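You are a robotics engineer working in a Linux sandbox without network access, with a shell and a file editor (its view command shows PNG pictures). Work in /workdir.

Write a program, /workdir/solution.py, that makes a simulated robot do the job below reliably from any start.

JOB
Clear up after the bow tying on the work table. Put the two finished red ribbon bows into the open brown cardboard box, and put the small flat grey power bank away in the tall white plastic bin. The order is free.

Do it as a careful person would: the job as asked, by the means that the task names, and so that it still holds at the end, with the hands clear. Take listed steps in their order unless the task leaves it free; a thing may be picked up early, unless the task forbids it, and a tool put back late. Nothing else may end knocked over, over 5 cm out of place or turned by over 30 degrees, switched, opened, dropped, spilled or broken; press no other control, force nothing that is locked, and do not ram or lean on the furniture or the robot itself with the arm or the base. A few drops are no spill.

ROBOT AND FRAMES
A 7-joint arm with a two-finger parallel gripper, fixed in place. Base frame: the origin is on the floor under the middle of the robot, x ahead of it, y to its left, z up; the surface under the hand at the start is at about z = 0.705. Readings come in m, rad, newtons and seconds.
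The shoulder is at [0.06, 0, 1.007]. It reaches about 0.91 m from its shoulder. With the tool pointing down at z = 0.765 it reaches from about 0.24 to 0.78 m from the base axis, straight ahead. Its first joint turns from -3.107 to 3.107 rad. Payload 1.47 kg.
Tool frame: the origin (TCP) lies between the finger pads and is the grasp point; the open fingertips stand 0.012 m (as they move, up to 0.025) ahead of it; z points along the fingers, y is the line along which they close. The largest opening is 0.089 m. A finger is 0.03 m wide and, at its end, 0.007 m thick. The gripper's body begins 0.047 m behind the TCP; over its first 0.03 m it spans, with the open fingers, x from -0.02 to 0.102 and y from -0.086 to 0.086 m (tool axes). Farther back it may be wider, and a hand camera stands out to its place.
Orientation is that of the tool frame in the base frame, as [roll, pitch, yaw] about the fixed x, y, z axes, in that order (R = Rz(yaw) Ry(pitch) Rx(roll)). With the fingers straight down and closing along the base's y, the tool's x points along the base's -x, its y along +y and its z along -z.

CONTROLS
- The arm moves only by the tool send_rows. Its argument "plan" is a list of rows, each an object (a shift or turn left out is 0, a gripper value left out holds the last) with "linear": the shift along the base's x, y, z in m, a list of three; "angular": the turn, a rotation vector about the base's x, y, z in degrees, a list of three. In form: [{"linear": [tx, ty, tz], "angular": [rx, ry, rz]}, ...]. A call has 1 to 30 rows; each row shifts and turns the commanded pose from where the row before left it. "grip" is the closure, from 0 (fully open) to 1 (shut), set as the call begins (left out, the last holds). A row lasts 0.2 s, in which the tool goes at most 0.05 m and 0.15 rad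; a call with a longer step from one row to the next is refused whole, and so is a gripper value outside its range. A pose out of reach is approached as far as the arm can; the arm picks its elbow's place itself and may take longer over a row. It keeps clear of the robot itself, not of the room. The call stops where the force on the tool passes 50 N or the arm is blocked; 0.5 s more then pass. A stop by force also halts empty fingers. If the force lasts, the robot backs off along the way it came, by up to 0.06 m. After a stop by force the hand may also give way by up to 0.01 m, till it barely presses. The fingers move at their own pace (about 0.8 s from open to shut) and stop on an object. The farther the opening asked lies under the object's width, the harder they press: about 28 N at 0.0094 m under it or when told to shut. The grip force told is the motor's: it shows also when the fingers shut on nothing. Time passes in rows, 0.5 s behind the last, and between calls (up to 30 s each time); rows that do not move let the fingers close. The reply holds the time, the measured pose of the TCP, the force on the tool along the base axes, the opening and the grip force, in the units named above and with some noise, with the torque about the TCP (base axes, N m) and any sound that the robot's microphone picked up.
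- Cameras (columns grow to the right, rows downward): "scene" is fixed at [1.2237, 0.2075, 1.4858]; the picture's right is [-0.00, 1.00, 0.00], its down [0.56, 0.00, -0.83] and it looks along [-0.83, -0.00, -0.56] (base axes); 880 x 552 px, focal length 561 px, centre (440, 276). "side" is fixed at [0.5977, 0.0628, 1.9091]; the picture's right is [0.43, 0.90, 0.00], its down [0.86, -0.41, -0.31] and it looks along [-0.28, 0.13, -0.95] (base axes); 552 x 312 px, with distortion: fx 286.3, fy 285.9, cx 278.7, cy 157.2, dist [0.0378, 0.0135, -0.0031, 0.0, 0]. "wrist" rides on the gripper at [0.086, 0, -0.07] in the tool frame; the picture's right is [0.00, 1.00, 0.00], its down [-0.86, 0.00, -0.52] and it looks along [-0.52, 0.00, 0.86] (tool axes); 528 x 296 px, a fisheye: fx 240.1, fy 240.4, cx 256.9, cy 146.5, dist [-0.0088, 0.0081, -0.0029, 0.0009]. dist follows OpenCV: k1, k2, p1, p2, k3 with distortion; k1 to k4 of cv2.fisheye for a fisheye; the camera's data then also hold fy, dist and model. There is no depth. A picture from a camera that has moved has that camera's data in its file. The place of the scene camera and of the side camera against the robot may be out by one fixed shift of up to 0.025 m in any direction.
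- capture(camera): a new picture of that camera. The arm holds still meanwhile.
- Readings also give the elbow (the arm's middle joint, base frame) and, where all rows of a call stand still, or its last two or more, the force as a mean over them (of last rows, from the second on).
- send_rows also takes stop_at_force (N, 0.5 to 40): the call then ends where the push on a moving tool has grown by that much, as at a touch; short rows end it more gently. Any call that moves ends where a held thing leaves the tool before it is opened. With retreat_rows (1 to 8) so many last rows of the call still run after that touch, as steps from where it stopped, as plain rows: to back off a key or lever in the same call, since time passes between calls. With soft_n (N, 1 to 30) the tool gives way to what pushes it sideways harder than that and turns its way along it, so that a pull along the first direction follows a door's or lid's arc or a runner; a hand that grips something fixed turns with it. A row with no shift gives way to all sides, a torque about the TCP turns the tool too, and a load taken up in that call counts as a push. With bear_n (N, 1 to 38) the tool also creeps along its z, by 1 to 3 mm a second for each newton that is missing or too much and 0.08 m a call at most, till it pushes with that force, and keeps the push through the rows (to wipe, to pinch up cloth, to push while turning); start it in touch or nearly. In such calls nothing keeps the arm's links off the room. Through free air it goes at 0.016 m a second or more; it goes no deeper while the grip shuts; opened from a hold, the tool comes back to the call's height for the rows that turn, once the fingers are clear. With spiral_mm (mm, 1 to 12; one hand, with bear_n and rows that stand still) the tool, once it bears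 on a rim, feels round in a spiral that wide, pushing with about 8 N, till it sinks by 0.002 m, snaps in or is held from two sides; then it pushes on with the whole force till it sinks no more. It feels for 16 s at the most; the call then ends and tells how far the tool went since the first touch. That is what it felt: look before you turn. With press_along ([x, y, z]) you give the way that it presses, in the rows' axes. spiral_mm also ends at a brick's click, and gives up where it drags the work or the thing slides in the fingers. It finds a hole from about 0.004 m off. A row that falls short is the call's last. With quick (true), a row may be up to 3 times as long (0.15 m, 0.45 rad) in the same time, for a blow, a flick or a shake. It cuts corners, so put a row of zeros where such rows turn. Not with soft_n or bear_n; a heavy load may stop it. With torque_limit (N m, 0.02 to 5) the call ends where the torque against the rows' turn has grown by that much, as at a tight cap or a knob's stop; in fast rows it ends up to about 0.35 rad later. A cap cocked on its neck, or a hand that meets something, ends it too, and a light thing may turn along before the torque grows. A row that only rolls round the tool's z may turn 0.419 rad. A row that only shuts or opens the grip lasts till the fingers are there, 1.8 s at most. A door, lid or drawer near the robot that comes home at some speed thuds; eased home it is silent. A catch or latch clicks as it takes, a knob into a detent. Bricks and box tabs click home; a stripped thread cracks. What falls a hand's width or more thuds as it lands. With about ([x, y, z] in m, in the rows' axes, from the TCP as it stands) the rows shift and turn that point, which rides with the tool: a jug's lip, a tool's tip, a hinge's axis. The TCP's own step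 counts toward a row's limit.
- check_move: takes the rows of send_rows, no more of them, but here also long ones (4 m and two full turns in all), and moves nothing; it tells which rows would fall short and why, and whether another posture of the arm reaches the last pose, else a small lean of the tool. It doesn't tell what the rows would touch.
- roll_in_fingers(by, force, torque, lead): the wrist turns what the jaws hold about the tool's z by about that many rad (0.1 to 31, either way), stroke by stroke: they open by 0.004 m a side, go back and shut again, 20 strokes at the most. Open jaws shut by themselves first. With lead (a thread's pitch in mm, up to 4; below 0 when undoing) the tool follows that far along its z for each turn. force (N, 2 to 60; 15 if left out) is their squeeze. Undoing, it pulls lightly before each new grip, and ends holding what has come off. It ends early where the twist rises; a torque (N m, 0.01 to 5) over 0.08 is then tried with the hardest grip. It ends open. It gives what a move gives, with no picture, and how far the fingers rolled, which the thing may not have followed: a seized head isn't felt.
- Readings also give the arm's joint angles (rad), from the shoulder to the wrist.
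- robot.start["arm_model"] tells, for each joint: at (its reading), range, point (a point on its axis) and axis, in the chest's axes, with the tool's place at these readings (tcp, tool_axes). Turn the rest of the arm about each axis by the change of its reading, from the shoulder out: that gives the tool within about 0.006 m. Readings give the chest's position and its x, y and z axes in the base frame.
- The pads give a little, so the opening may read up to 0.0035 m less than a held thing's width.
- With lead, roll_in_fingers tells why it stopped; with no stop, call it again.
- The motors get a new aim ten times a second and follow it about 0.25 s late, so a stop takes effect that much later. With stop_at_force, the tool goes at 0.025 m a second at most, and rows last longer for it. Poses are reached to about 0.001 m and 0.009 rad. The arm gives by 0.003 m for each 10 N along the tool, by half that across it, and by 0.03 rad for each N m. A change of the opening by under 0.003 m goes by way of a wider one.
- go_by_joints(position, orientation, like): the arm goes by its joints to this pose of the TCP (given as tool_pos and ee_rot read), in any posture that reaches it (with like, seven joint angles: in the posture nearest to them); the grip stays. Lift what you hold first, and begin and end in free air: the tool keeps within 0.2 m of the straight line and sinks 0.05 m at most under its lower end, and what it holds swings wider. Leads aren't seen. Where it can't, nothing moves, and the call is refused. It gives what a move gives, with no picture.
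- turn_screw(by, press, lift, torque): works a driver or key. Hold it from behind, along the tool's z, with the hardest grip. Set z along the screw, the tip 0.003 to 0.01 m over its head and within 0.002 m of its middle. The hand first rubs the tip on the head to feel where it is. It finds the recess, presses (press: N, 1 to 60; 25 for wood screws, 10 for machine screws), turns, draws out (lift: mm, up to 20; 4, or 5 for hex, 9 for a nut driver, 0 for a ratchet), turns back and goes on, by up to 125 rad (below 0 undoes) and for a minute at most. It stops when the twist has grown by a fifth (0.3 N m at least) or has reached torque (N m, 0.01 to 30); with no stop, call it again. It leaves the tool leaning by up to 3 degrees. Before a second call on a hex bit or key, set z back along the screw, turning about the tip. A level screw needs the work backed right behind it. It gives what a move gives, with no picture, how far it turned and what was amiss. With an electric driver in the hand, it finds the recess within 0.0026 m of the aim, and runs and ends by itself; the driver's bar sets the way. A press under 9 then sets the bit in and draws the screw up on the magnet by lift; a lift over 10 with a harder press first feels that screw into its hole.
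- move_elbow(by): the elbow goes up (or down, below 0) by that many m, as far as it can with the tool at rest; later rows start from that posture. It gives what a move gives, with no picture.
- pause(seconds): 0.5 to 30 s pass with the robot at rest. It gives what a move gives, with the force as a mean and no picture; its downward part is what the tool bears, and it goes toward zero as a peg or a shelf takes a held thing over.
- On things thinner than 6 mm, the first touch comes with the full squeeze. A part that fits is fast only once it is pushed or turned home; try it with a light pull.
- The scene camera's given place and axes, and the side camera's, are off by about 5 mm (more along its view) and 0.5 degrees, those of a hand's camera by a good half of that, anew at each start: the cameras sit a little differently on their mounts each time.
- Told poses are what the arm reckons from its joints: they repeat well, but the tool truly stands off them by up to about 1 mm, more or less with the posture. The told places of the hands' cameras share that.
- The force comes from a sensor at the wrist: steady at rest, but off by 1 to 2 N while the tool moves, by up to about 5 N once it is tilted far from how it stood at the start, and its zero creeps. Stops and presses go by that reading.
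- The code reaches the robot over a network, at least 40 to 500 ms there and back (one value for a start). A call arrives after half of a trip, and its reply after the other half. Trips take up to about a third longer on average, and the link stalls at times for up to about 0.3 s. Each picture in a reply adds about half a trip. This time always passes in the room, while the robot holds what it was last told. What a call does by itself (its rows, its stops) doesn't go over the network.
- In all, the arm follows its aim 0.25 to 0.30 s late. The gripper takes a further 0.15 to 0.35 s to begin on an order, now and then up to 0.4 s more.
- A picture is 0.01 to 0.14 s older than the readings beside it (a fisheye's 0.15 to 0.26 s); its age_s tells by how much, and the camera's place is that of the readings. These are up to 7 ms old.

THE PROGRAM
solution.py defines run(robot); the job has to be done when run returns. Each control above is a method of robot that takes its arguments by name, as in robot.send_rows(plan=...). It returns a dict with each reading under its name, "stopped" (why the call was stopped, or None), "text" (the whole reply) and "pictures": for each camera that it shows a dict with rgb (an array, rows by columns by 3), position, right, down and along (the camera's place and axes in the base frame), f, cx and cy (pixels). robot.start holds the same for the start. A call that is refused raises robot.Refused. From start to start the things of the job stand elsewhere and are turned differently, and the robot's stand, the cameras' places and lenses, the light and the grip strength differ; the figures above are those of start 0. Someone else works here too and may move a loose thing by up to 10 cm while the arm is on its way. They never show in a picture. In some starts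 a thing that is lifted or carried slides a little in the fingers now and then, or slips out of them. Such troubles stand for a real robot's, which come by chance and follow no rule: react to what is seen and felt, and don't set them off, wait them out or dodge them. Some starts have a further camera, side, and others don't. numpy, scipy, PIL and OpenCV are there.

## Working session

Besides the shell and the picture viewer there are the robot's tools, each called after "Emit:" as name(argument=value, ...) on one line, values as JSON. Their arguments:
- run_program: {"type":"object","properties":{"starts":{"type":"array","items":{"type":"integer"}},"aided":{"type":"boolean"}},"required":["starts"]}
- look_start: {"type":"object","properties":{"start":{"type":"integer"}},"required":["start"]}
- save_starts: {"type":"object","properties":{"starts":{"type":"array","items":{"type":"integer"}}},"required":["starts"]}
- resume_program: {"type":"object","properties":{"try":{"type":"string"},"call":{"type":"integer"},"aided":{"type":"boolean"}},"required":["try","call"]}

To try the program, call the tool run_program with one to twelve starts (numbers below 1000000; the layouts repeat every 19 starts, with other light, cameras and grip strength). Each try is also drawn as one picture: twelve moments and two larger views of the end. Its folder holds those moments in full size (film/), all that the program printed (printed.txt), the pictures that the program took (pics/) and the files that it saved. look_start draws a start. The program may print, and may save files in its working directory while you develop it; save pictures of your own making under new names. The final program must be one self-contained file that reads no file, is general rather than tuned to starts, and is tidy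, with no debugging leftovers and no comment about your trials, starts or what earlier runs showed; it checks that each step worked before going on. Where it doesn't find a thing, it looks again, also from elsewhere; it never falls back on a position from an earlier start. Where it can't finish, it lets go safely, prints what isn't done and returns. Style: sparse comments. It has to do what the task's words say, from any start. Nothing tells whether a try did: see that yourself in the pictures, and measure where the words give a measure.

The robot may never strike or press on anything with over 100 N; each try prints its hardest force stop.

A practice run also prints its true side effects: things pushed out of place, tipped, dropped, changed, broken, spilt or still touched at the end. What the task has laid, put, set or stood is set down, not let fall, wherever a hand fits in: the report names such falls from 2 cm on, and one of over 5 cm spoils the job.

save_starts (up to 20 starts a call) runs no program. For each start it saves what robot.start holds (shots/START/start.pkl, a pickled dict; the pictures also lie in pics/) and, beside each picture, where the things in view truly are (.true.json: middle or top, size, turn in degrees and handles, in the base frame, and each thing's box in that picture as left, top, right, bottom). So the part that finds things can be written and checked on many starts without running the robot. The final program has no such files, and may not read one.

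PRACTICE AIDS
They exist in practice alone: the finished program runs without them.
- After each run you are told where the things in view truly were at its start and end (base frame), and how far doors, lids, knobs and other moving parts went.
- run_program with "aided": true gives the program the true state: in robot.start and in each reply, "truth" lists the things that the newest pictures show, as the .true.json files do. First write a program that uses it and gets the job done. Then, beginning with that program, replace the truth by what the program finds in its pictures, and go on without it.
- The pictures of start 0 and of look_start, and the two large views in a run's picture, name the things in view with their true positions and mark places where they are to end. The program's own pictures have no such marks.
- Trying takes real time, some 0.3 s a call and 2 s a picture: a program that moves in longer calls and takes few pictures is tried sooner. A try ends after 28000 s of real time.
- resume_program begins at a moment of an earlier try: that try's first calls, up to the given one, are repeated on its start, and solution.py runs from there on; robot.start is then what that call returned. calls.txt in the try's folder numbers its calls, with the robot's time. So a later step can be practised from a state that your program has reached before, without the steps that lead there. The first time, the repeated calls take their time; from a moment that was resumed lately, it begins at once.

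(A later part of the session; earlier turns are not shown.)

View /workdir/runs/002_start0/film.png

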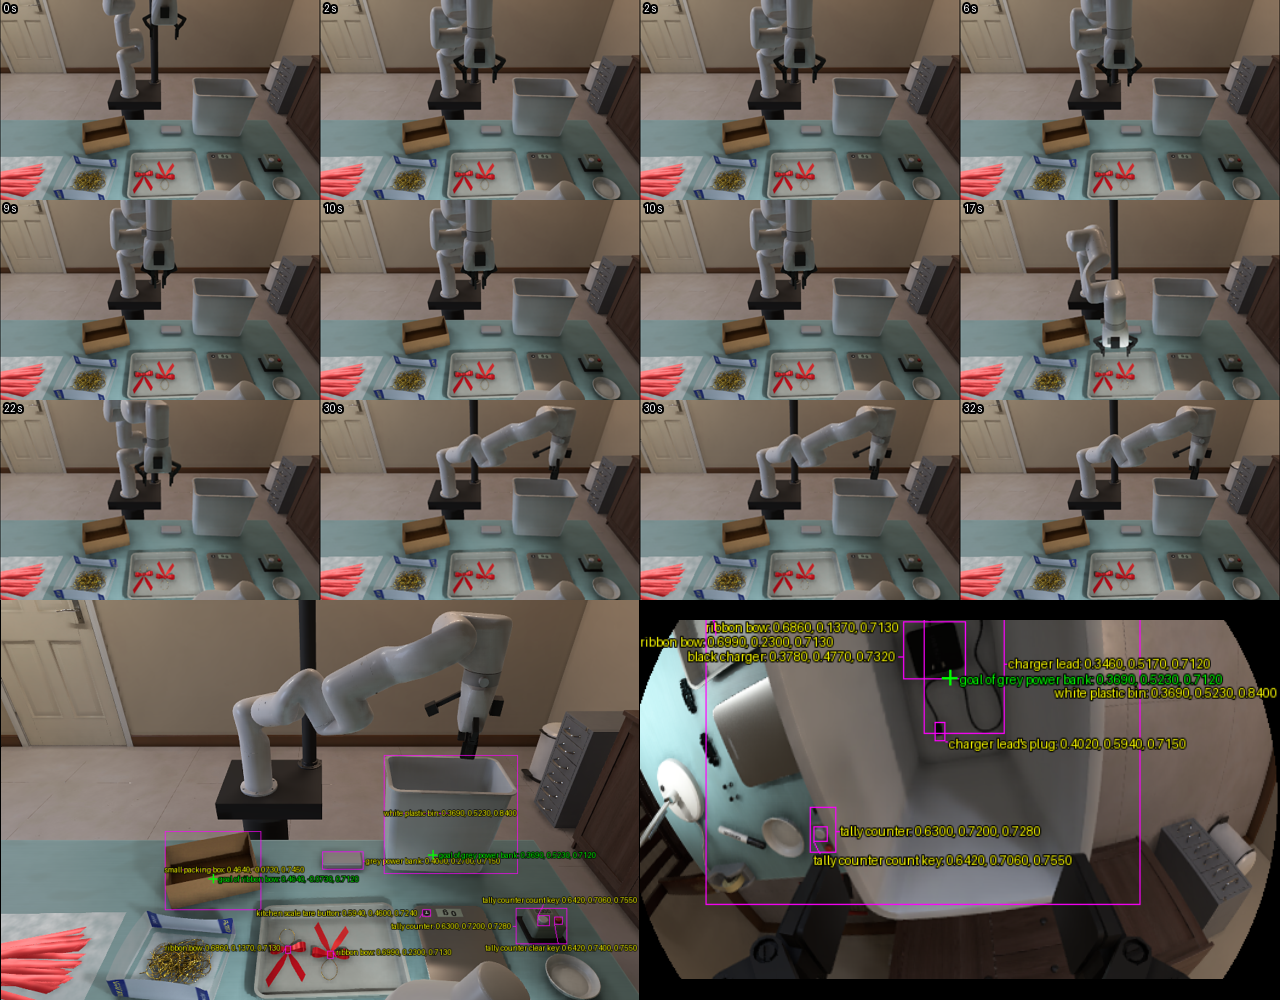

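```bash
cd /workdir; python3 -c "
import cv2,numpy as np
d='runs/002_start0/pics/'
a=[cv2.resize(cv2.imread(d+n+'_scene.png')[20:250,330:550],None,fx=2.4,fy=2.4,interpolation=cv2.INTER_CUBIC) for n in ['002','005','008']]
cv2.imwrite('tmp/a.png',np.hstack(a))
a=[cv2.resize(cv2.imread(d+n+'_wrist.png'),None,fx=1.5,fy=1.5,interpolation=cv2.INTER_CUBIC) for n in ['016','018','022','025']]
cv2.imwrite('tmp/b.png',np.vstack([np.hstack(a[:2]),np.hstack(a[2:])]))
"
```

```text
(no output)
```

View /workdir/tmp/a.png

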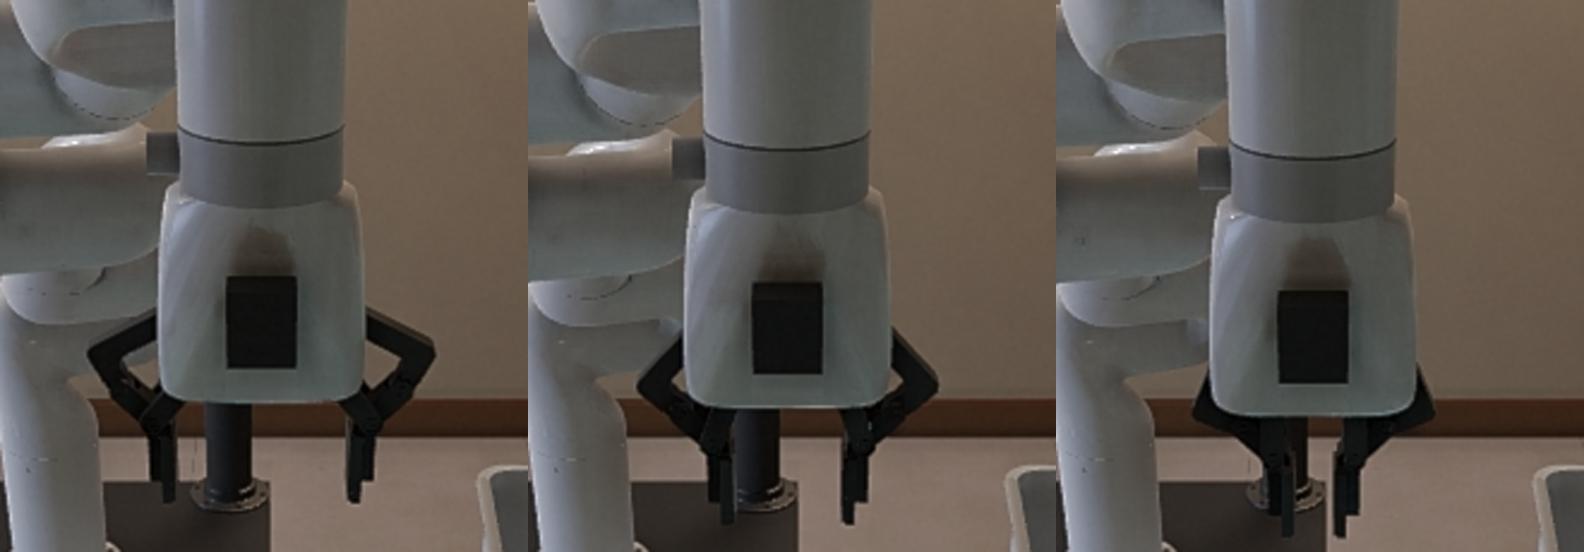

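View /workdir/tmp/b.png

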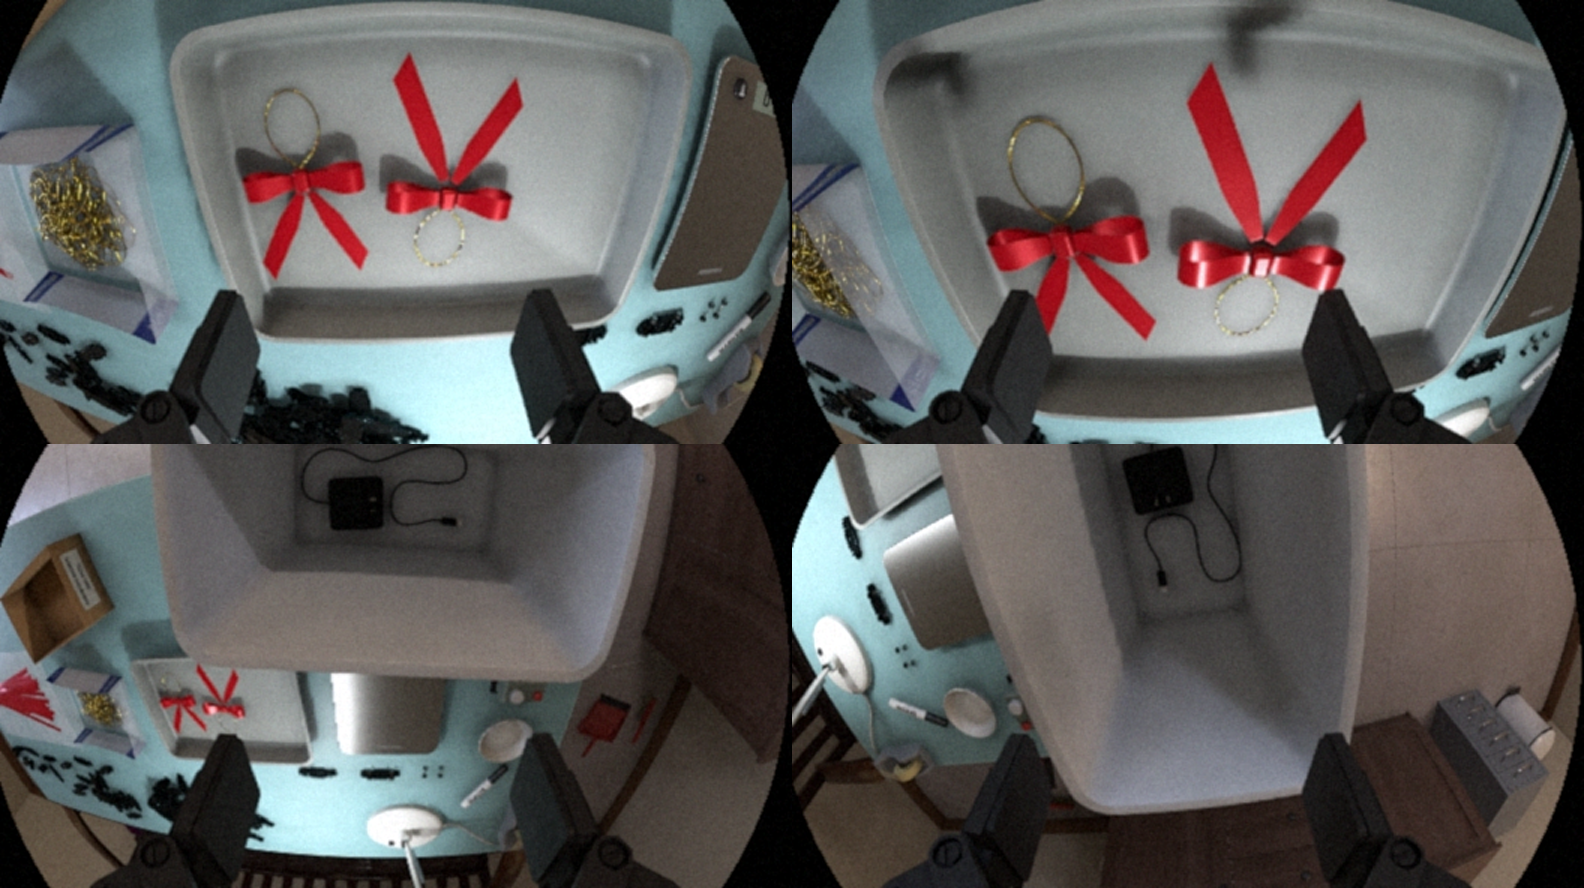

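```bash
cd /workdir; cat > tmp/lib.py <<'E'
import numpy as np, pickle
from scipy.spatial.transform import Rotation as Rot
DOWN=np.diag([-1.,1,-1])
def Rz(a): return Rot.from_euler('z',a,degrees=True).as_matrix()
def Ry(a): return Rot.from_euler('y',a,degrees=True).as_matrix()
def Rx(a): return Rot.from_euler('x',a,degrees=True).as_matrix()
class A:
    def __init__(s,r): s.r=r; s.last=r.start; s.log=[]
    def pose(s): return np.array(s.last['tool_pos']),Rot.from_euler('xyz',s.last['ee_rot']).as_matrix()
    def show(s,tag=''):
        l=s.last
        print(tag,l['clock'],l['tool_pos'],l['ee_rot'],'F',l['force'],'M',l['moment'],'w',l['width'],l['grasp_force'],'q',l['joint angles'],l['stopped'],[(k,l[k]) for k in l if k.startswith(('out of','sound'))])
    def go(s,p,R,step=.04,**k):
        p0,R0=s.pose(); d=np.array(p)-p0; w=Rot.from_matrix(R@R0.T).as_rotvec()
        n=int(max(1,np.ceil(np.linalg.norm(d)/step),np.ceil(np.linalg.norm(w)/.13)))
        s.last=s.r.send_rows(plan=[{'linear':(d/n).tolist(),'angular':np.degrees(w/n).tolist()}]*n,**k)
        s.show()
    def grip(s,w,n=1):
        s.last=s.r.send_rows(plan=[{}]*n,grip=float(np.clip(1-w/.0887,0,1))); s.show('grip')
    def rest(s):
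        s.last=s.r.pause(seconds=.5); s.show('rest')
    def cap(s,c,tag):
        o=s.r.capture(camera=c); s.log.append((tag,c,o,s.last))
        return o
    def truth(s,name):
        t=[t for t in s.last['truth'] if t['name']==name]
        print('   T',[(x['centre'],x.get('yaw'),x.get('tilt'),x.get('foot_top_z')) for x in t]); return t
E
cat tmp/lib.py > solution.py; cat >> solution.py <<'E'
def run(robot):
    a=A(robot)
    R=Rz(-90)@DOWN
    a.go([.6,.2,1.08],R); a.grip(.02); a.cap('scene','side')
    a.go([.6,.2,1.08],Rz(-135)@DOWN); a.cap('scene','diag')
    a.grip(.04)
    R=Rz(-94)@DOWN
    a.go([.699,.23,.80],R); a.cap('wrist','b0')
    a.go([.699,.23,.75],R); a.go([.699,.23,.7355],R,stop_at_force=5); a.cap('wrist','b1'); a.truth('ribbon bow')
    a.grip(0); a.cap('wrist','b2')
    a.go([.699,.23,.86],R); a.cap('wrist','b3'); a.cap('scene','b3'); a.truth('ribbon bow')
    R=Rz(-73)@DOWN
    a.go([.464,-.073,.86],R); a.cap('wrist','b4'); a.truth('ribbon bow')
    a.go([.464,-.073,.77],R); a.go([.464,-.073,.735],R,stop_at_force=3); a.cap('scene','b5'); a.truth('ribbon bow')
    a.grip(.03); a.go([.464,-.073,.9],R); a.cap('wrist','b6'); a.truth('ribbon bow')
    a.grip(.075)
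    R=Rz(-90)@DOWN
    a.go([.4,.2,.9],R); a.go([.4,.2,.8],R); a.cap('wrist','p0'); a.go([.4,.27,.8],R);a.cap('wrist','p1')
    a.go([.4,.27,.729],R); a.rest(); a.grip(0); a.go([.4,.24,.85],R); a.rest(); a.cap('wrist','p2'); a.truth('grey power bank')
    a.go([.4,.24,1.06],R)
    R=Rz(-93)@DOWN
    a.go([.369,.523,1.06],R); a.cap('wrist','p3')
    a.go([.369,.523,.95],R,stop_at_force=3); a.cap('scene','p4')
    a.grip(.064); a.rest(); a.go([.369,.523,1.06],R); a.cap('wrist','p5')
    pickle.dump(a.log,open('log.pkl','wb'))
E
```

```text
(no output)
```

Emit:
run_program(starts=[0], aided=true)

```text
start 0: the program did not end by itself; ended at 19 s after 12 calls; force stops 0; side effects: the physics blew up; white bin was pushed out of place; chassis is still touched; chassis is still touched; chassis is still touched; chassis is still touched; picture: runs/003_start0/film.png
truly, at the start (base frame, m): ribbon bow middle [0.686, 0.137, 0.713], turned 96.0 degrees; small packing box middle [0.464, -0.073, 0.745], turned -163.0 degrees; ribbon bow middle [0.699, 0.23, 0.713], turned -94.0 degrees; grey power bank middle [0.4, 0.27, 0.715], turned 90.0 degrees; white plastic bin middle [0.369, 0.523, 0.84], turned 87.0 degrees
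truly, parts that move: kitchen scale tare button slides from 0 (shut) to 2 (open) mm: -0 at the start, -0 to -0 on the way, -0 at the end
 3.5 [0.6013, 0.2002, 1.0786] [-3.142, 0.002, 1.569] F [0.0, 0.0, 0.0] M [0.01, 0.0, 0.0] w 0.0887 0.0 q [0.459, 0.377, -0.143, 1.234, 0.051, 1.536, -1.244] None []
grip 5.5 [0.6011, 0.2002, 1.0791] [3.14, 0.002, 1.571] F [0.2, 0.0, 0.1] M [-0.01, 0.03, 0.0] w 0.0205 0.1 q [0.461, 0.375, -0.143, 1.236, 0.049, 1.534, -1.244] None []
 8.2 [0.5994, 0.2006, 1.0802] [-3.142, -0.005, 0.787] F [0.0, -0.1, 0.0] M [0.01, -0.01, 0.0] w 0.0205 0.1 q [0.52, 0.372, -0.225, 1.243, 0.084, 1.532, -0.48] None []
grip 10.1 [0.5994, 0.2005, 1.0804] [-3.141, -0.005, 0.791] F [0.0, -0.3, -0.1] M [0.04, 0.0, 0.0] w 0.0405 0.2 q [0.52, 0.37, -0.225, 1.244, 0.084, 1.532, -0.482] None []
 13.3 [0.6988, 0.2303, 0.8017] [-3.14, 0.005, 1.491] F [0.0, -0.1, 0.1] M [0.01, 0.01, -0.01] w 0.0405 0.1 q [0.405, 0.925, -0.094, 1.138, 0.08, 1.086, -1.182] None []
 15.0 [0.6991, 0.2302, 0.7489] [-3.138, -0.004, 1.505] F [0.3, -0.3, -0.2] M [0.03, 0.05, 0.0] w 0.0405 0.1 q [0.391, 1.005, -0.077, 1.15, 0.082, 0.991, -1.201] None []
 17.2 [0.6984, 0.2288, 0.7355] [3.136, -0.004, 1.505] F [-0.1, -0.1, 0.1] M [0.02, -0.01, -0.01] w 0.0405 0.1 q [0.393, 1.019, -0.077, 1.169, 0.08, 0.951, -1.199] None []
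   T [([0.686, 0.137, 0.713], 96.0, 0, [0.709, 0.718]), ([0.699, 0.23, 0.713], -94.0, 0, [0.709, 0.718])]
grip 18.7 [0.5645, 0.4916, 0.8207] [-1.89, -0.099, 0.647] F [21978115.0, -71518882.9, -18942532.5] M [119044.15, 43015.81, 111084.18] w 0.0075 0.0 q [0.154, 4.625, -10.364, -17.846, -4.051, -33.924, -1.152] stopped in row 1: the simulation cannot go on; the commanded pose is now the measured one []
```

```bash
cd /workdir; d=$(ls -d runs/* | tail -1); cat $d/printed.txt | cut -c1-260; ls $d/pics/*.png
```

```text
 3.5 [0.6013, 0.2002, 1.0786] [-3.142, 0.002, 1.569] F [0.0, 0.0, 0.0] M [0.01, 0.0, 0.0] w 0.0887 0.0 q [0.459, 0.377, -0.143, 1.234, 0.051, 1.536, -1.244] None []
grip 5.5 [0.6011, 0.2002, 1.0791] [3.14, 0.002, 1.571] F [0.2, 0.0, 0.1] M [-0.01, 0.03, 0.0] w 0.0205 0.1 q [0.461, 0.375, -0.143, 1.236, 0.049, 1.534, -1.244] None []
 8.2 [0.5994, 0.2006, 1.0802] [-3.142, -0.005, 0.787] F [0.0, -0.1, 0.0] M [0.01, -0.01, 0.0] w 0.0205 0.1 q [0.52, 0.372, -0.225, 1.243, 0.084, 1.532, -0.48] None []
grip 10.1 [0.5994, 0.2005, 1.0804] [-3.141, -0.005, 0.791] F [0.0, -0.3, -0.1] M [0.04, 0.0, 0.0] w 0.0405 0.2 q [0.52, 0.37, -0.225, 1.244, 0.084, 1.532, -0.482] None []
 13.3 [0.6988, 0.2303, 0.8017] [-3.14, 0.005, 1.491] F [0.0, -0.1, 0.1] M [0.01, 0.01, -0.01] w 0.0405 0.1 q [0.405, 0.925, -0.094, 1.138, 0.08, 1.086, -1.182] None []
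 15.0 [0.6991, 0.2302, 0.7489] [-3.138, -0.004, 1.505] F [0.3, -0.3, -0.2] M [0.03, 0.05, 0.0] w 0.0405 0.1 q [0.391, 1.005, -0.077, 1.15, 0.082, 0.991, -1.201] None []
 17.2 [0.6984, 0.2288, 0.7355] [3.136, -0.004, 1.505] F [-0.1, -0.1, 0.1] M [0.02, -0.01, -0.01] w 0.0405 0.1 q [0.393, 1.019, -0.077, 1.169, 0.08, 0.951, -1.199] None []
   T [([0.686, 0.137, 0.713], 96.0, 0, [0.709, 0.718]), ([0.699, 0.23, 0.713], -94.0, 0, [0.709, 0.718])]
grip 18.7 [0.5645, 0.4916, 0.8207] [-1.89, -0.099, 0.647] F [21978115.0, -71518882.9, -18942532.5] M [119044.15, 43015.81, 111084.18] w 0.0075 0.0 q [0.154, 4.625, -10.364, -17.846, -4.051, -33.924, -1.152] stopped in row 1: the simulation cannot go on; the co
runs/003_start0/pics/000_scene.png
runs/003_start0/pics/000_side.png
runs/003_start0/pics/000_wrist.png
runs/003_start0/pics/004_scene.png
runs/003_start0/pics/006_scene.png
runs/003_start0/pics/009_wrist.png
runs/003_start0/pics/013_wrist.png
```

```bash
cd /workdir; python3 -c "
import cv2,numpy as np
d='runs/003_start0/pics/'
a=[cv2.resize(cv2.imread(d+n+'_scene.png')[20:316,300:564],None,fx=3,fy=3,interpolation=cv2.INTER_CUBIC) for n in ['004','006']]
b=[cv2.resize(cv2.imread(d+n+'_wrist.png'),None,fx=1.5,fy=1.5,interpolation=cv2.INTER_CUBIC) for n in ['009','013']]
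cv2.imwrite('tmp/b.png',np.vstack([np.hstack(a),np.hstack(b)]))
"; ls runs/003_start0/film
```

```text
00_0s.png
01_0s.png
02_6s.png
03_6s.png
04_6s.png
05_6s.png
06_6s.png
07_9s.png
08_9s.png
09_9s.png
10_14s.png
11_14s.png
```

View /workdir/tmp/b.png

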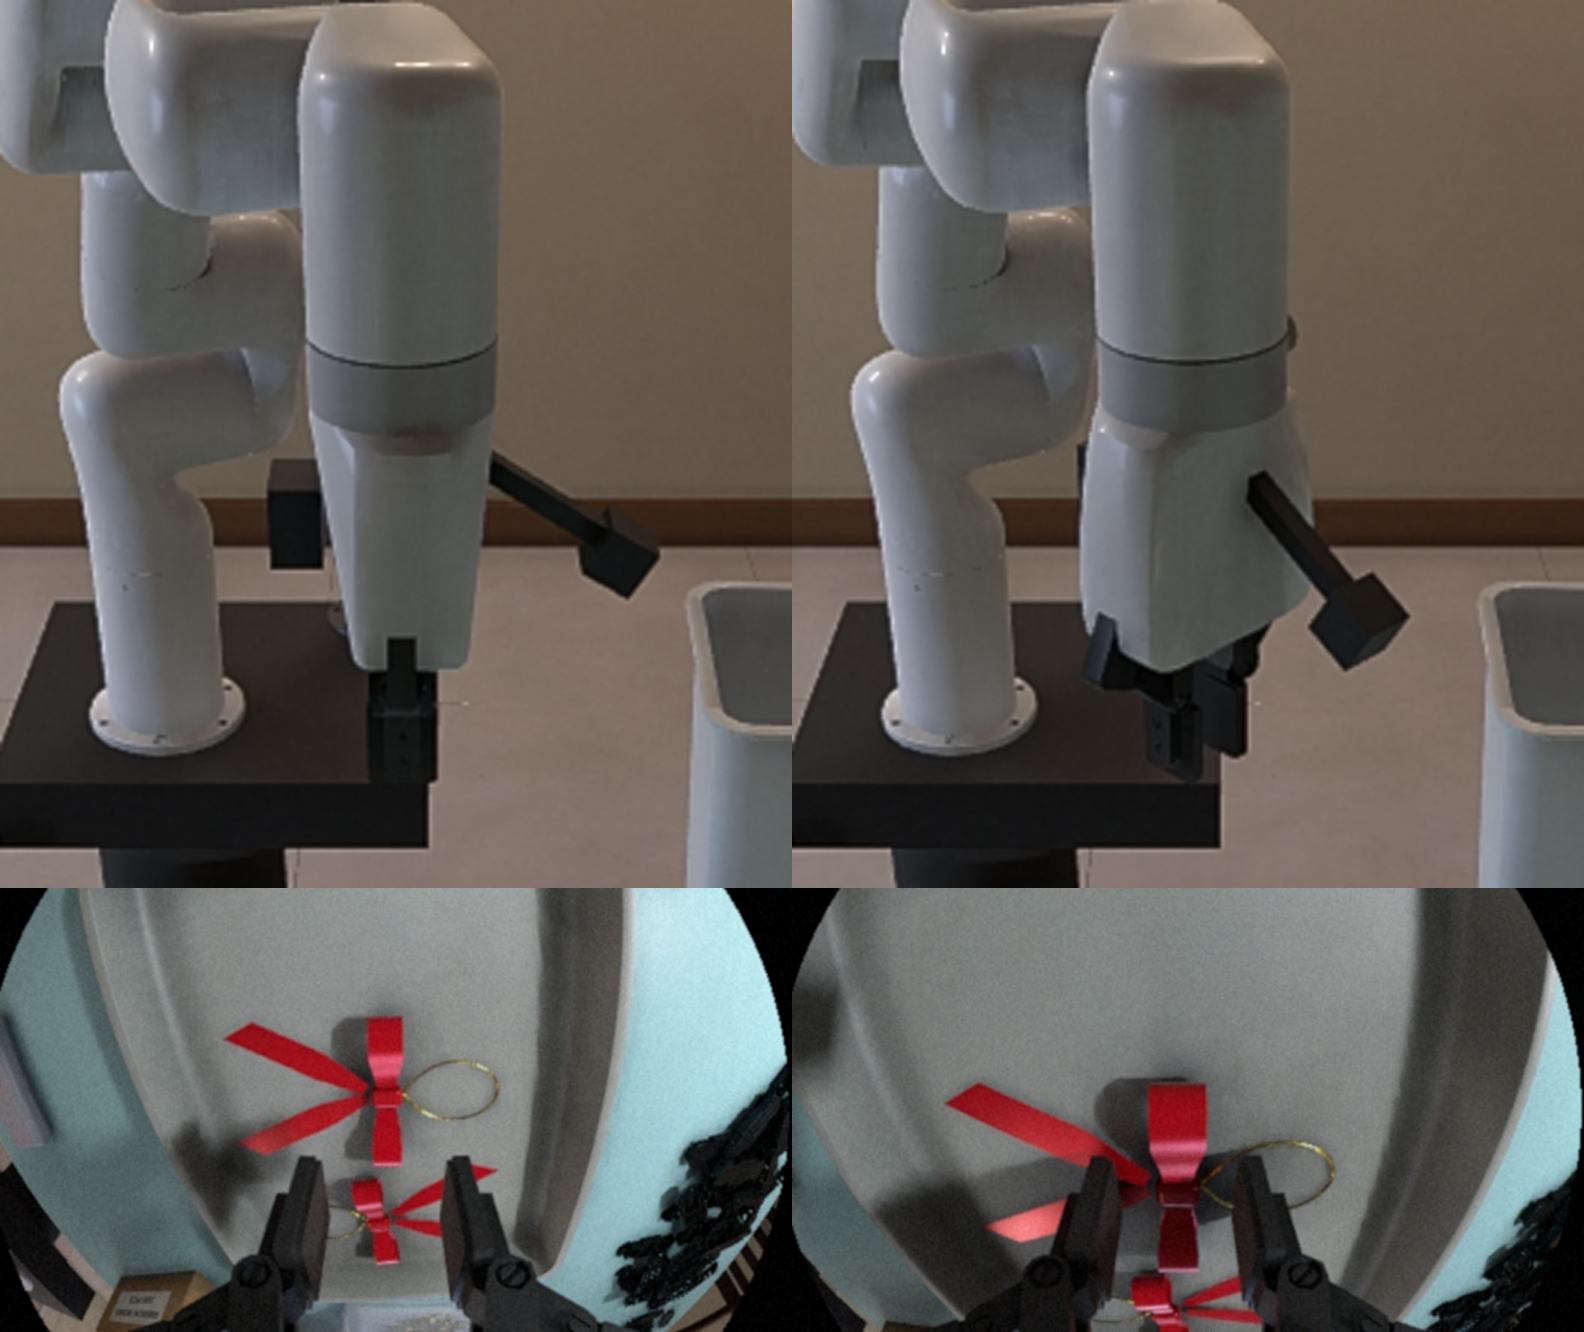

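```bash
cd /workdir; cat tmp/lib.py > solution.py; cat >> solution.py <<'E'
def run(robot):
    a=A(robot)
    key=round(robot.start['tool_pos'][0],3)
    z,ws={0.404:(.738,[.022,.018,.014]),0.257:(.7355,[.022,.018,.014]),0.261:(.738,[.022,.018,.014,.0105,.007])}[key]
    b=max(a.truth('ribbon bow'),key=lambda t:t['centre'][1])['centre']; B=a.truth('small packing box')[0]
    a.grip(.04)
    R=Rz(-94)@DOWN
    a.go([b[0],b[1],.80],R)
    a.go([b[0],b[1],.75],R); a.go([b[0],b[1],z],R,stop_at_force=5)
    for w in ws: a.grip(w)
    a.cap('wrist','b2')
    a.go([b[0],b[1],.76],R,step=.01);a.go([b[0],b[1],.88],R); a.cap('wrist','b3'); a.cap('scene','b3'); a.truth('ribbon bow')
    R=Rz((B['yaw']+90)%180-180)@DOWN; c=B['centre']
    a.go([c[0],c[1],.88],R); a.cap('wrist','b4'); a.truth('ribbon bow')
    a.go([c[0],c[1],.78],R); a.go([c[0],c[1],.742],R,stop_at_force=3); a.cap('wrist','b5'); a.truth('ribbon bow')
    a.grip(.03); a.go([c[0],c[1],.9],R); a.cap('wrist','b6'); a.truth('ribbon bow')
    pickle.dump(a.log,open('log.pkl','wb'))
E
```

```text
(no output)
```

Emit:
run_program(starts=[0,1,3], aided=true)

```text
start 0: the program ran to its end; ended at 31 s after 20 calls; force stops 0; side effects: none; picture: runs/004_start0/film.png
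truly, at the start (base frame, m): ribbon bow middle [0.686, 0.137, 0.713], turned 96.0 degrees; small packing box middle [0.464, -0.073, 0.745], turned -163.0 degrees; ribbon bow middle [0.699, 0.23, 0.713], turned -94.0 degrees; grey power bank middle [0.4, 0.27, 0.715], turned 90.0 degrees; white plastic bin middle [0.369, 0.523, 0.84], turned 87.0 degrees
truly, at the end (base frame, m): ribbon bow middle [0.686, 0.137, 0.713], turned 96.0 degrees; small packing box middle [0.464, -0.073, 0.745], turned -163.0 degrees; ribbon bow middle [0.465, -0.072, 0.714], turned -76.0 degrees; grey power bank middle [0.4, 0.27, 0.715], turned 90.0 degrees; white plastic bin middle [0.369, 0.523, 0.84], turned 87.0 degrees; tied ribbon middle [0.451, -0.075, 0.717], its own corners [[0.471, -0.077, 0.716], [0.455, -0.069, 0.713], [0.392, -0.083, 0.709], [0.471, -0.077, 0.713]], 89% lying open; gold elastic cord middle [0.497, -0.063, 0.71]; gold elastic loop middle [0.689, -0.076, 0.72]; gold elastic loop middle [0.683, -0.087, 0.714]; gold elastic loop middle [0.683, -0.098, 0.71]; gold elastic loop middle [0.692, -0.101, 0.719]; gold elastic loop middle [0.685, -0.112, 0.713]; gold elastic loop middle [0.692, -0.059, 0.709]; gold elastic loop middle [0.69, -0.069, 0.707]; gold elastic loop middle [0.703, -0.078, 0.718]; gold elastic loop middle [0.7, -0.108, 0.718]
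truly, parts that move: kitchen scale tare button slides from 0 (shut) to 2 (open) mm: -0 at the start, -0 to -0 on the way, -0 at the end
7, -0.176, 1.152, 0.162, 1.075, -1.236] None []
 6.6 [0.6981, 0.2313, 0.7504] [-3.138, 0.0, 1.503] F [0.2, 0.1, 0.0] M [-0.02, 0.03, 0.0] w 0.0405 0.0 q [0.445, 1.007, -0.161, 1.152, 0.162, 0.997, -1.234] None []
 7.9 [0.6992, 0.2295, 0.7383] [-3.138, 0.0, 1.503] F [-0.1, 0.1, -0.1] M [-0.01, -0.02, 0.0] w 0.0405 0.0 q [0.44, 1.03, -0.157, 1.145, 0.164, 0.981, -1.236] None []
grip 9.6 [0.6996, 0.2301, 0.7376] [-3.138, 0.0, 1.494] F [-0.1, 0.0, -0.2] M [0.01, -0.02, 0.0] w 0.0225 0.2 q [0.442, 1.033, -0.159, 1.141, 0.164, 0.983, -1.227] None []
grip 11.5 [0.6997, 0.2301, 0.7377] [-3.138, 0.0, 1.494] F [0.1, -0.1, 0.1] M [0.02, 0.02, -0.01] w 0.0185 0.0 q [0.442, 1.033, -0.159, 1.141, 0.164, 0.983, -1.227] None []
grip 13.5 [0.6997, 0.2301, 0.7377] [-3.138, 0.0, 1.494] F [-0.2, 0.0, -0.1] M [0.01, -0.02, -0.01] w 0.0147 0.5 q [0.442, 1.033, -0.159, 1.141, 0.164, 0.983, -1.227] None []
 15.3 [0.6987, 0.2299, 0.7602] [3.136, 0.0, 1.503] F [-0.1, -0.1, -0.2] M [0.02, -0.01, -0.01] w 0.0147 1.0 q [0.443, 0.984, -0.159, 1.166, 0.155, 0.998, -1.23] None []
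 17.5 [0.6993, 0.23, 0.88] [-3.141, 0.0, 1.503] F [0.1, -0.1, 0.0] M [0.02, 0.01, 0.0] w 0.0147 0.4 q [0.431, 0.85, -0.155, 1.047, 0.124, 1.251, -1.213] None []
   T [([0.686, 0.137, 0.713], 96.0, 0, [0.709, 0.718]), ([0.699, 0.23, 0.856], -94.0, 0, [0.851, 0.86])]
 22.1 [0.4648, -0.0726, 0.8798] [-3.14, 0.0, 1.868] F [0.1, -0.1, 0.1] M [0.01, 0.02, -0.01] w 0.0147 1.5 q [0.178, -0.075, -0.353, 2.389, -0.037, 0.826, -2.016] None []
   T [([0.686, 0.137, 0.713], 96.0, 0, [0.709, 0.718]), ([0.465, -0.073, 0.855], -73.0, 0, [0.851, 0.86])]
 24.0 [0.4634, -0.0733, 0.7806] [-3.14, 0.0, 1.868] F [0.1, -0.1, -0.1] M [-0.01, 0.0, 0.0] w 0.0147 1.4 q [0.162, 0.169, -0.332, 2.466, 0.11, 0.518, -2.126] None []
 26.4 [0.4643, -0.0726, 0.7411] [3.137, 0.002, 1.868] F [0.0, -0.3, 0.3] M [0.04, 0.01, 0.0] w 0.0147 0.9 q [0.18, 0.297, -0.325, 2.466, 0.241, 0.4, -2.222] None []
   T [([0.686, 0.137, 0.713], 96.0, 0, [0.709, 0.718]), ([0.465, -0.073, 0.716], -73.0, 0, [0.712, 0.721])]
grip 28.3 [0.4643, -0.0726, 0.7414] [3.137, 0.002, 1.868] F [-0.1, -0.2, 0.2] M [0.02, -0.01, 0.0] w 0.0295 0.0 q [0.18, 0.295, -0.325, 2.466, 0.241, 0.4, -2.222] None []
 29.9 [0.4633, -0.0726, 0.9003] [3.138, 0.002, 1.869] F [-0.2, -0.3, -0.2] M [0.05, -0.03, -0.01] w 0.0295 0.1 q [0.225, -0.124, -0.398, 2.37, -0.063, 0.881, -1.998] None []
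   T [([0.686, 0.137, 0.713], 96.0, 0, [0.709, 0.718]), ([0.465, -0.072, 0.714], -76.0, 3, [0.709, 0.719])]

start 1: the program ran to its end; ended at 25 s after 20 calls; force stops 0; side effects: none; picture: runs/004_start1/film.png
truly, at the start (base frame, m): ribbon bow middle [0.636, 0.137, 0.713], turned 96.0 degrees; small packing box middle [0.386, 0.009, 0.745], turned -13.0 degrees; ribbon bow middle [0.649, 0.23, 0.713], turned -94.0 degrees; grey power bank middle [0.35, 0.27, 0.715], turned 90.0 degrees; white plastic bin middle [0.33, 0.698, 0.84], turned -81.0 degrees
truly, at the end (base frame, m): ribbon bow middle [0.636, 0.137, 0.713], turned 96.0 degrees; small packing box middle [0.386, 0.009, 0.745], turned -13.0 degrees; ribbon bow middle [0.385, 0.01, 0.717], turned -99.0 degrees; grey power bank middle [0.35, 0.27, 0.715], turned 90.0 degrees; white plastic bin middle [0.33, 0.698, 0.84], turned -81.0 degrees; tied ribbon middle [0.374, 0.01, 0.719], its own corners [[0.389, 0.003, 0.718], [0.377, 0.017, 0.719], [0.392, 0.007, 0.731], [0.388, 0.003, 0.715]], 85% lying open; gold elastic cord middle [0.416, 0.004, 0.71]; gold elastic cord middle [0.603, 0.134, 0.71]; gold elastic loop middle [0.639, -0.076, 0.72]; gold elastic loop middle [0.642, -0.059, 0.709]; gold elastic loop middle [0.651, -0.057, 0.712]; gold elastic loop middle [0.642, -0.101, 0.719]; gold elastic loop middle [0.653, -0.078, 0.718]; gold elastic loop middle [0.635, -0.112, 0.713]; gold elastic loop middle [0.654, -0.055, 0.708]; gold elastic loop middle [0.662, -0.077, 0.721]
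truly, parts that move: kitchen scale tare button slides from 0 (shut) to 2 (open) mm: -0 at the start, -0 to -0 on the way, -0 at the end
47, -0.23, 1.477, 0.197, 0.939, -1.244] None []
 7.0 [0.6491, 0.2293, 0.7509] [-3.138, 0.003, 1.497] F [0.2, -0.2, 0.5] M [0.02, 0.03, 0.01] w 0.0403 0.0 q [0.532, 0.834, -0.211, 1.475, 0.204, 0.859, -1.243] None []
 8.9 [0.6489, 0.2301, 0.7346] [-3.138, 0.003, 1.497] F [0.1, -0.1, 1.1] M [0.0, 0.01, 0.01] w 0.0403 0.5 q [0.529, 0.866, -0.202, 1.471, 0.208, 0.831, -1.243] None []
grip 10.3 [0.649, 0.2297, 0.7353] [3.136, -0.005, 1.497] F [1.1, 0.7, 2.6] M [-0.02, 0.0, 0.01] w 0.0228 0.9 q [0.527, 0.857, -0.201, 1.487, 0.211, 0.813, -1.248] None []
grip 11.9 [0.6492, 0.2296, 0.7354] [3.14, 0.002, 1.497] F [0.3, -0.1, 2.6] M [0.0, -0.02, 0.0] w 0.0187 1.2 q [0.529, 0.86, -0.202, 1.478, 0.206, 0.824, -1.244] None []
grip 13.1 [0.6495, 0.2296, 0.7356] [3.138, 0.002, 1.497] F [0.6, -0.2, 2.6] M [0.03, 0.02, 0.0] w 0.0149 4.4 q [0.529, 0.86, -0.202, 1.478, 0.206, 0.822, -1.244] None []
 14.3 [0.6484, 0.2294, 0.7585] [-3.142, 0.004, 1.508] F [0.2, 0.1, -0.1] M [0.0, 0.02, 0.0] w 0.0149 4.0 q [0.531, 0.815, -0.206, 1.484, 0.192, 0.864, -1.244] None []
 15.9 [0.6493, 0.2301, 0.8802] [-3.136, -0.003, 1.498] F [0.3, 0.0, 0.1] M [0.0, 0.05, 0.0] w 0.0149 3.7 q [0.552, 0.651, -0.25, 1.396, 0.173, 1.119, -1.223] None []
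   T [([0.636, 0.137, 0.713], 96.0, 0, [0.709, 0.718]), ([0.649, 0.23, 0.859], -94.0, 5, [0.854, 0.864])]
 18.5 [0.3852, 0.0095, 0.8798] [3.14, -0.004, 1.347] F [0.1, -0.2, 0.0] M [0.03, 0.01, 0.0] w 0.0149 4.6 q [0.443, -0.403, -0.421, 2.674, -0.209, 0.846, -1.155] None []
   T [([0.636, 0.137, 0.713], 96.0, 0, [0.709, 0.718]), ([0.385, 0.009, 0.858], -103.0, 6, [0.853, 0.864])]
 19.8 [0.3862, 0.0081, 0.7803] [-3.14, 0.005, 1.34] F [-0.2, 0.2, 0.1] M [-0.02, -0.03, 0.01] w 0.0149 4.6 q [0.494, -0.075, -0.485, 2.761, -0.089, 0.45, -1.248] None []
 21.9 [0.3865, 0.0099, 0.7423] [3.138, -0.003, 1.342] F [-0.1, 0.2, 0.0] M [-0.02, -0.01, 0.0] w 0.0149 3.8 q [0.504, 0.094, -0.443, 2.765, 0.15, 0.29, -1.422] None []
   T [([0.636, 0.137, 0.713], 96.0, 0, [0.709, 0.718]), ([0.386, 0.01, 0.721], -103.0, 6, [0.716, 0.726])]
grip 23.4 [0.3862, 0.01, 0.7421] [3.138, -0.003, 1.342] F [0.2, 0.0, 0.1] M [0.01, 0.03, 0.01] w 0.0295 0.0 q [0.506, 0.096, -0.443, 2.765, 0.148, 0.29, -1.421] None []
 24.8 [0.3857, 0.0079, 0.8996] [3.138, -0.001, 1.349] F [0.2, 0.2, -0.5] M [-0.02, 0.04, 0.0] w 0.0295 0.1 q [0.447, -0.445, -0.415, 2.641, -0.218, 0.92, -1.148] None []
   T [([0.636, 0.137, 0.713], 96.0, 0, [0.709, 0.718]), ([0.385, 0.01, 0.717], -99.0, 17, [0.711, 0.724])]

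start 3: the program ran to its end; ended at 27 s after 22 calls; force stops 0; side effects: none; picture: runs/004_start3/film.png
truly, at the start (base frame, m): ribbon bow middle [0.586, 0.137, 0.713], turned 96.0 degrees; small packing box middle [0.381, -0.11, 0.745], turned 39.0 degrees; ribbon bow middle [0.599, 0.23, 0.713], turned -94.0 degrees; grey power bank middle [0.3, 0.27, 0.715], turned 90.0 degrees; white plastic bin middle [0.29, 0.663, 0.84], turned 94.0 degrees
truly, at the end (base frame, m): ribbon bow middle [0.586, 0.137, 0.713], turned 96.0 degrees; small packing box middle [0.381, -0.11, 0.745], turned 39.0 degrees; ribbon bow middle [0.381, -0.109, 0.714], turned -58.0 degrees; grey power bank middle [0.3, 0.27, 0.715], turned 90.0 degrees; white plastic bin middle [0.29, 0.663, 0.84], turned 94.0 degrees; tied ribbon middle [0.369, -0.117, 0.717], its own corners [[0.388, -0.112, 0.716], [0.37, -0.109, 0.713], [0.316, -0.144, 0.709], [0.388, -0.112, 0.713]], 92% lying open; gold elastic cord middle [0.407, -0.091, 0.71]; gold elastic loop middle [0.583, -0.087, 0.714]; gold elastic loop middle [0.589, -0.076, 0.72]; gold elastic loop middle [0.585, -0.112, 0.713]; gold elastic loop middle [0.592, -0.101, 0.719]; gold elastic loop middle [0.6, -0.108, 0.718]; gold elastic loop middle [0.594, -0.135, 0.711]; gold elastic loop middle [0.602, -0.133, 0.719]; gold elastic loop middle [0.597, -0.113, 0.709]; gold elastic loop middle [0.603, -0.078, 0.718]
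truly, parts that move: kitchen scale tare button slides from 0 (shut) to 2 (open) mm: -0 at the start, -0 to -0 on the way, -0 at the end
None []
grip 10.0 [0.5988, 0.2301, 0.7379] [-3.138, -0.002, 1.499] F [0.2, -0.1, 0.3] M [0.01, 0.02, -0.01] w 0.022 0.1 q [0.585, 0.719, -0.208, 1.73, 0.213, 0.719, -1.232] None []
grip 11.2 [0.5988, 0.2301, 0.7379] [-3.138, -0.002, 1.499] F [-0.1, -0.2, 0.3] M [0.02, -0.02, 0.0] w 0.0181 0.1 q [0.585, 0.719, -0.208, 1.73, 0.213, 0.719, -1.232] None []
grip 12.2 [0.5989, 0.2301, 0.7382] [-3.138, -0.002, 1.499] F [-0.1, -0.2, 1.0] M [0.02, -0.02, 0.0] w 0.0144 1.2 q [0.585, 0.719, -0.208, 1.728, 0.213, 0.719, -1.232] None []
grip 13.9 [0.5989, 0.2301, 0.738] [-3.138, -0.002, 1.499] F [-0.2, 0.0, 0.5] M [0.02, -0.05, 0.0] w 0.0125 6.8 q [0.585, 0.719, -0.208, 1.728, 0.211, 0.719, -1.232] None []
grip 14.9 [0.5989, 0.23, 0.738] [-3.138, -0.002, 1.499] F [-0.2, -0.1, 0.1] M [0.02, -0.03, 0.0] w 0.0112 15.7 q [0.585, 0.719, -0.208, 1.728, 0.211, 0.719, -1.232] None []
 16.2 [0.5986, 0.2297, 0.7595] [-3.14, -0.002, 1.508] F [-0.2, 0.0, 0.1] M [0.0, -0.04, 0.01] w 0.0112 15.8 q [0.586, 0.674, -0.211, 1.735, 0.197, 0.756, -1.232] None []
 17.7 [0.5996, 0.2304, 0.8801] [3.138, 0.007, 1.5] F [-0.3, 0.0, 0.2] M [0.01, -0.04, -0.01] w 0.0112 14.8 q [0.634, 0.485, -0.272, 1.663, 0.14, 1.012, -1.182] None []
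   T [([0.586, 0.137, 0.713], 96.0, 0, [0.709, 0.718]), ([0.6, 0.231, 0.856], -94.0, 0, [0.851, 0.86])]
 20.9 [0.3792, -0.11, 0.8795] [-3.14, -0.004, 2.246] F [-0.5, -0.1, 0.3] M [0.0, -0.05, 0.01] w 0.0112 15.2 q [0.279, -0.382, -0.611, 2.625, -0.284, 0.86, -2.353] None []
   T [([0.586, 0.137, 0.713], 96.0, 0, [0.709, 0.718]), ([0.379, -0.11, 0.855], -51.0, 0, [0.85, 0.86])]
 22.2 [0.3819, -0.1095, 0.78] [3.138, -0.007, 2.255] F [-0.1, 0.3, -0.2] M [-0.04, -0.01, 0.01] w 0.0112 15.6 q [0.391, -0.033, -0.73, 2.714, -0.033, 0.457, -2.564] None []
 24.3 [0.3814, -0.1107, 0.7423] [-3.138, 0.011, 2.248] F [-0.1, 0.0, 0.3] M [0.01, -0.01, 0.0] w 0.0112 15.7 q [0.37, 0.148, -0.641, 2.716, 0.265, 0.311, -2.765] None []
   T [([0.586, 0.137, 0.713], 96.0, 0, [0.709, 0.718]), ([0.381, -0.111, 0.718], -51.0, 1, [0.713, 0.722])]
grip 25.8 [0.3813, -0.1104, 0.7424] [-3.138, 0.009, 2.248] F [-0.1, -0.1, 0.2] M [0.02, -0.03, 0.0] w 0.0295 0.0 q [0.372, 0.148, -0.641, 2.716, 0.264, 0.311, -2.765] None []
 27.2 [0.3805, -0.1096, 0.9001] [3.138, 0.003, 2.257] F [0.3, -0.3, 0.4] M [0.07, 0.01, -0.01] w 0.0295 0.1 q [0.326, -0.447, -0.641, 2.595, -0.325, 0.934, -2.325] None []
   T [([0.586, 0.137, 0.713], 96.0, 0, [0.709, 0.718]), ([0.381, -0.109, 0.714], -58.0, 3, [0.709, 0.719])]
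```

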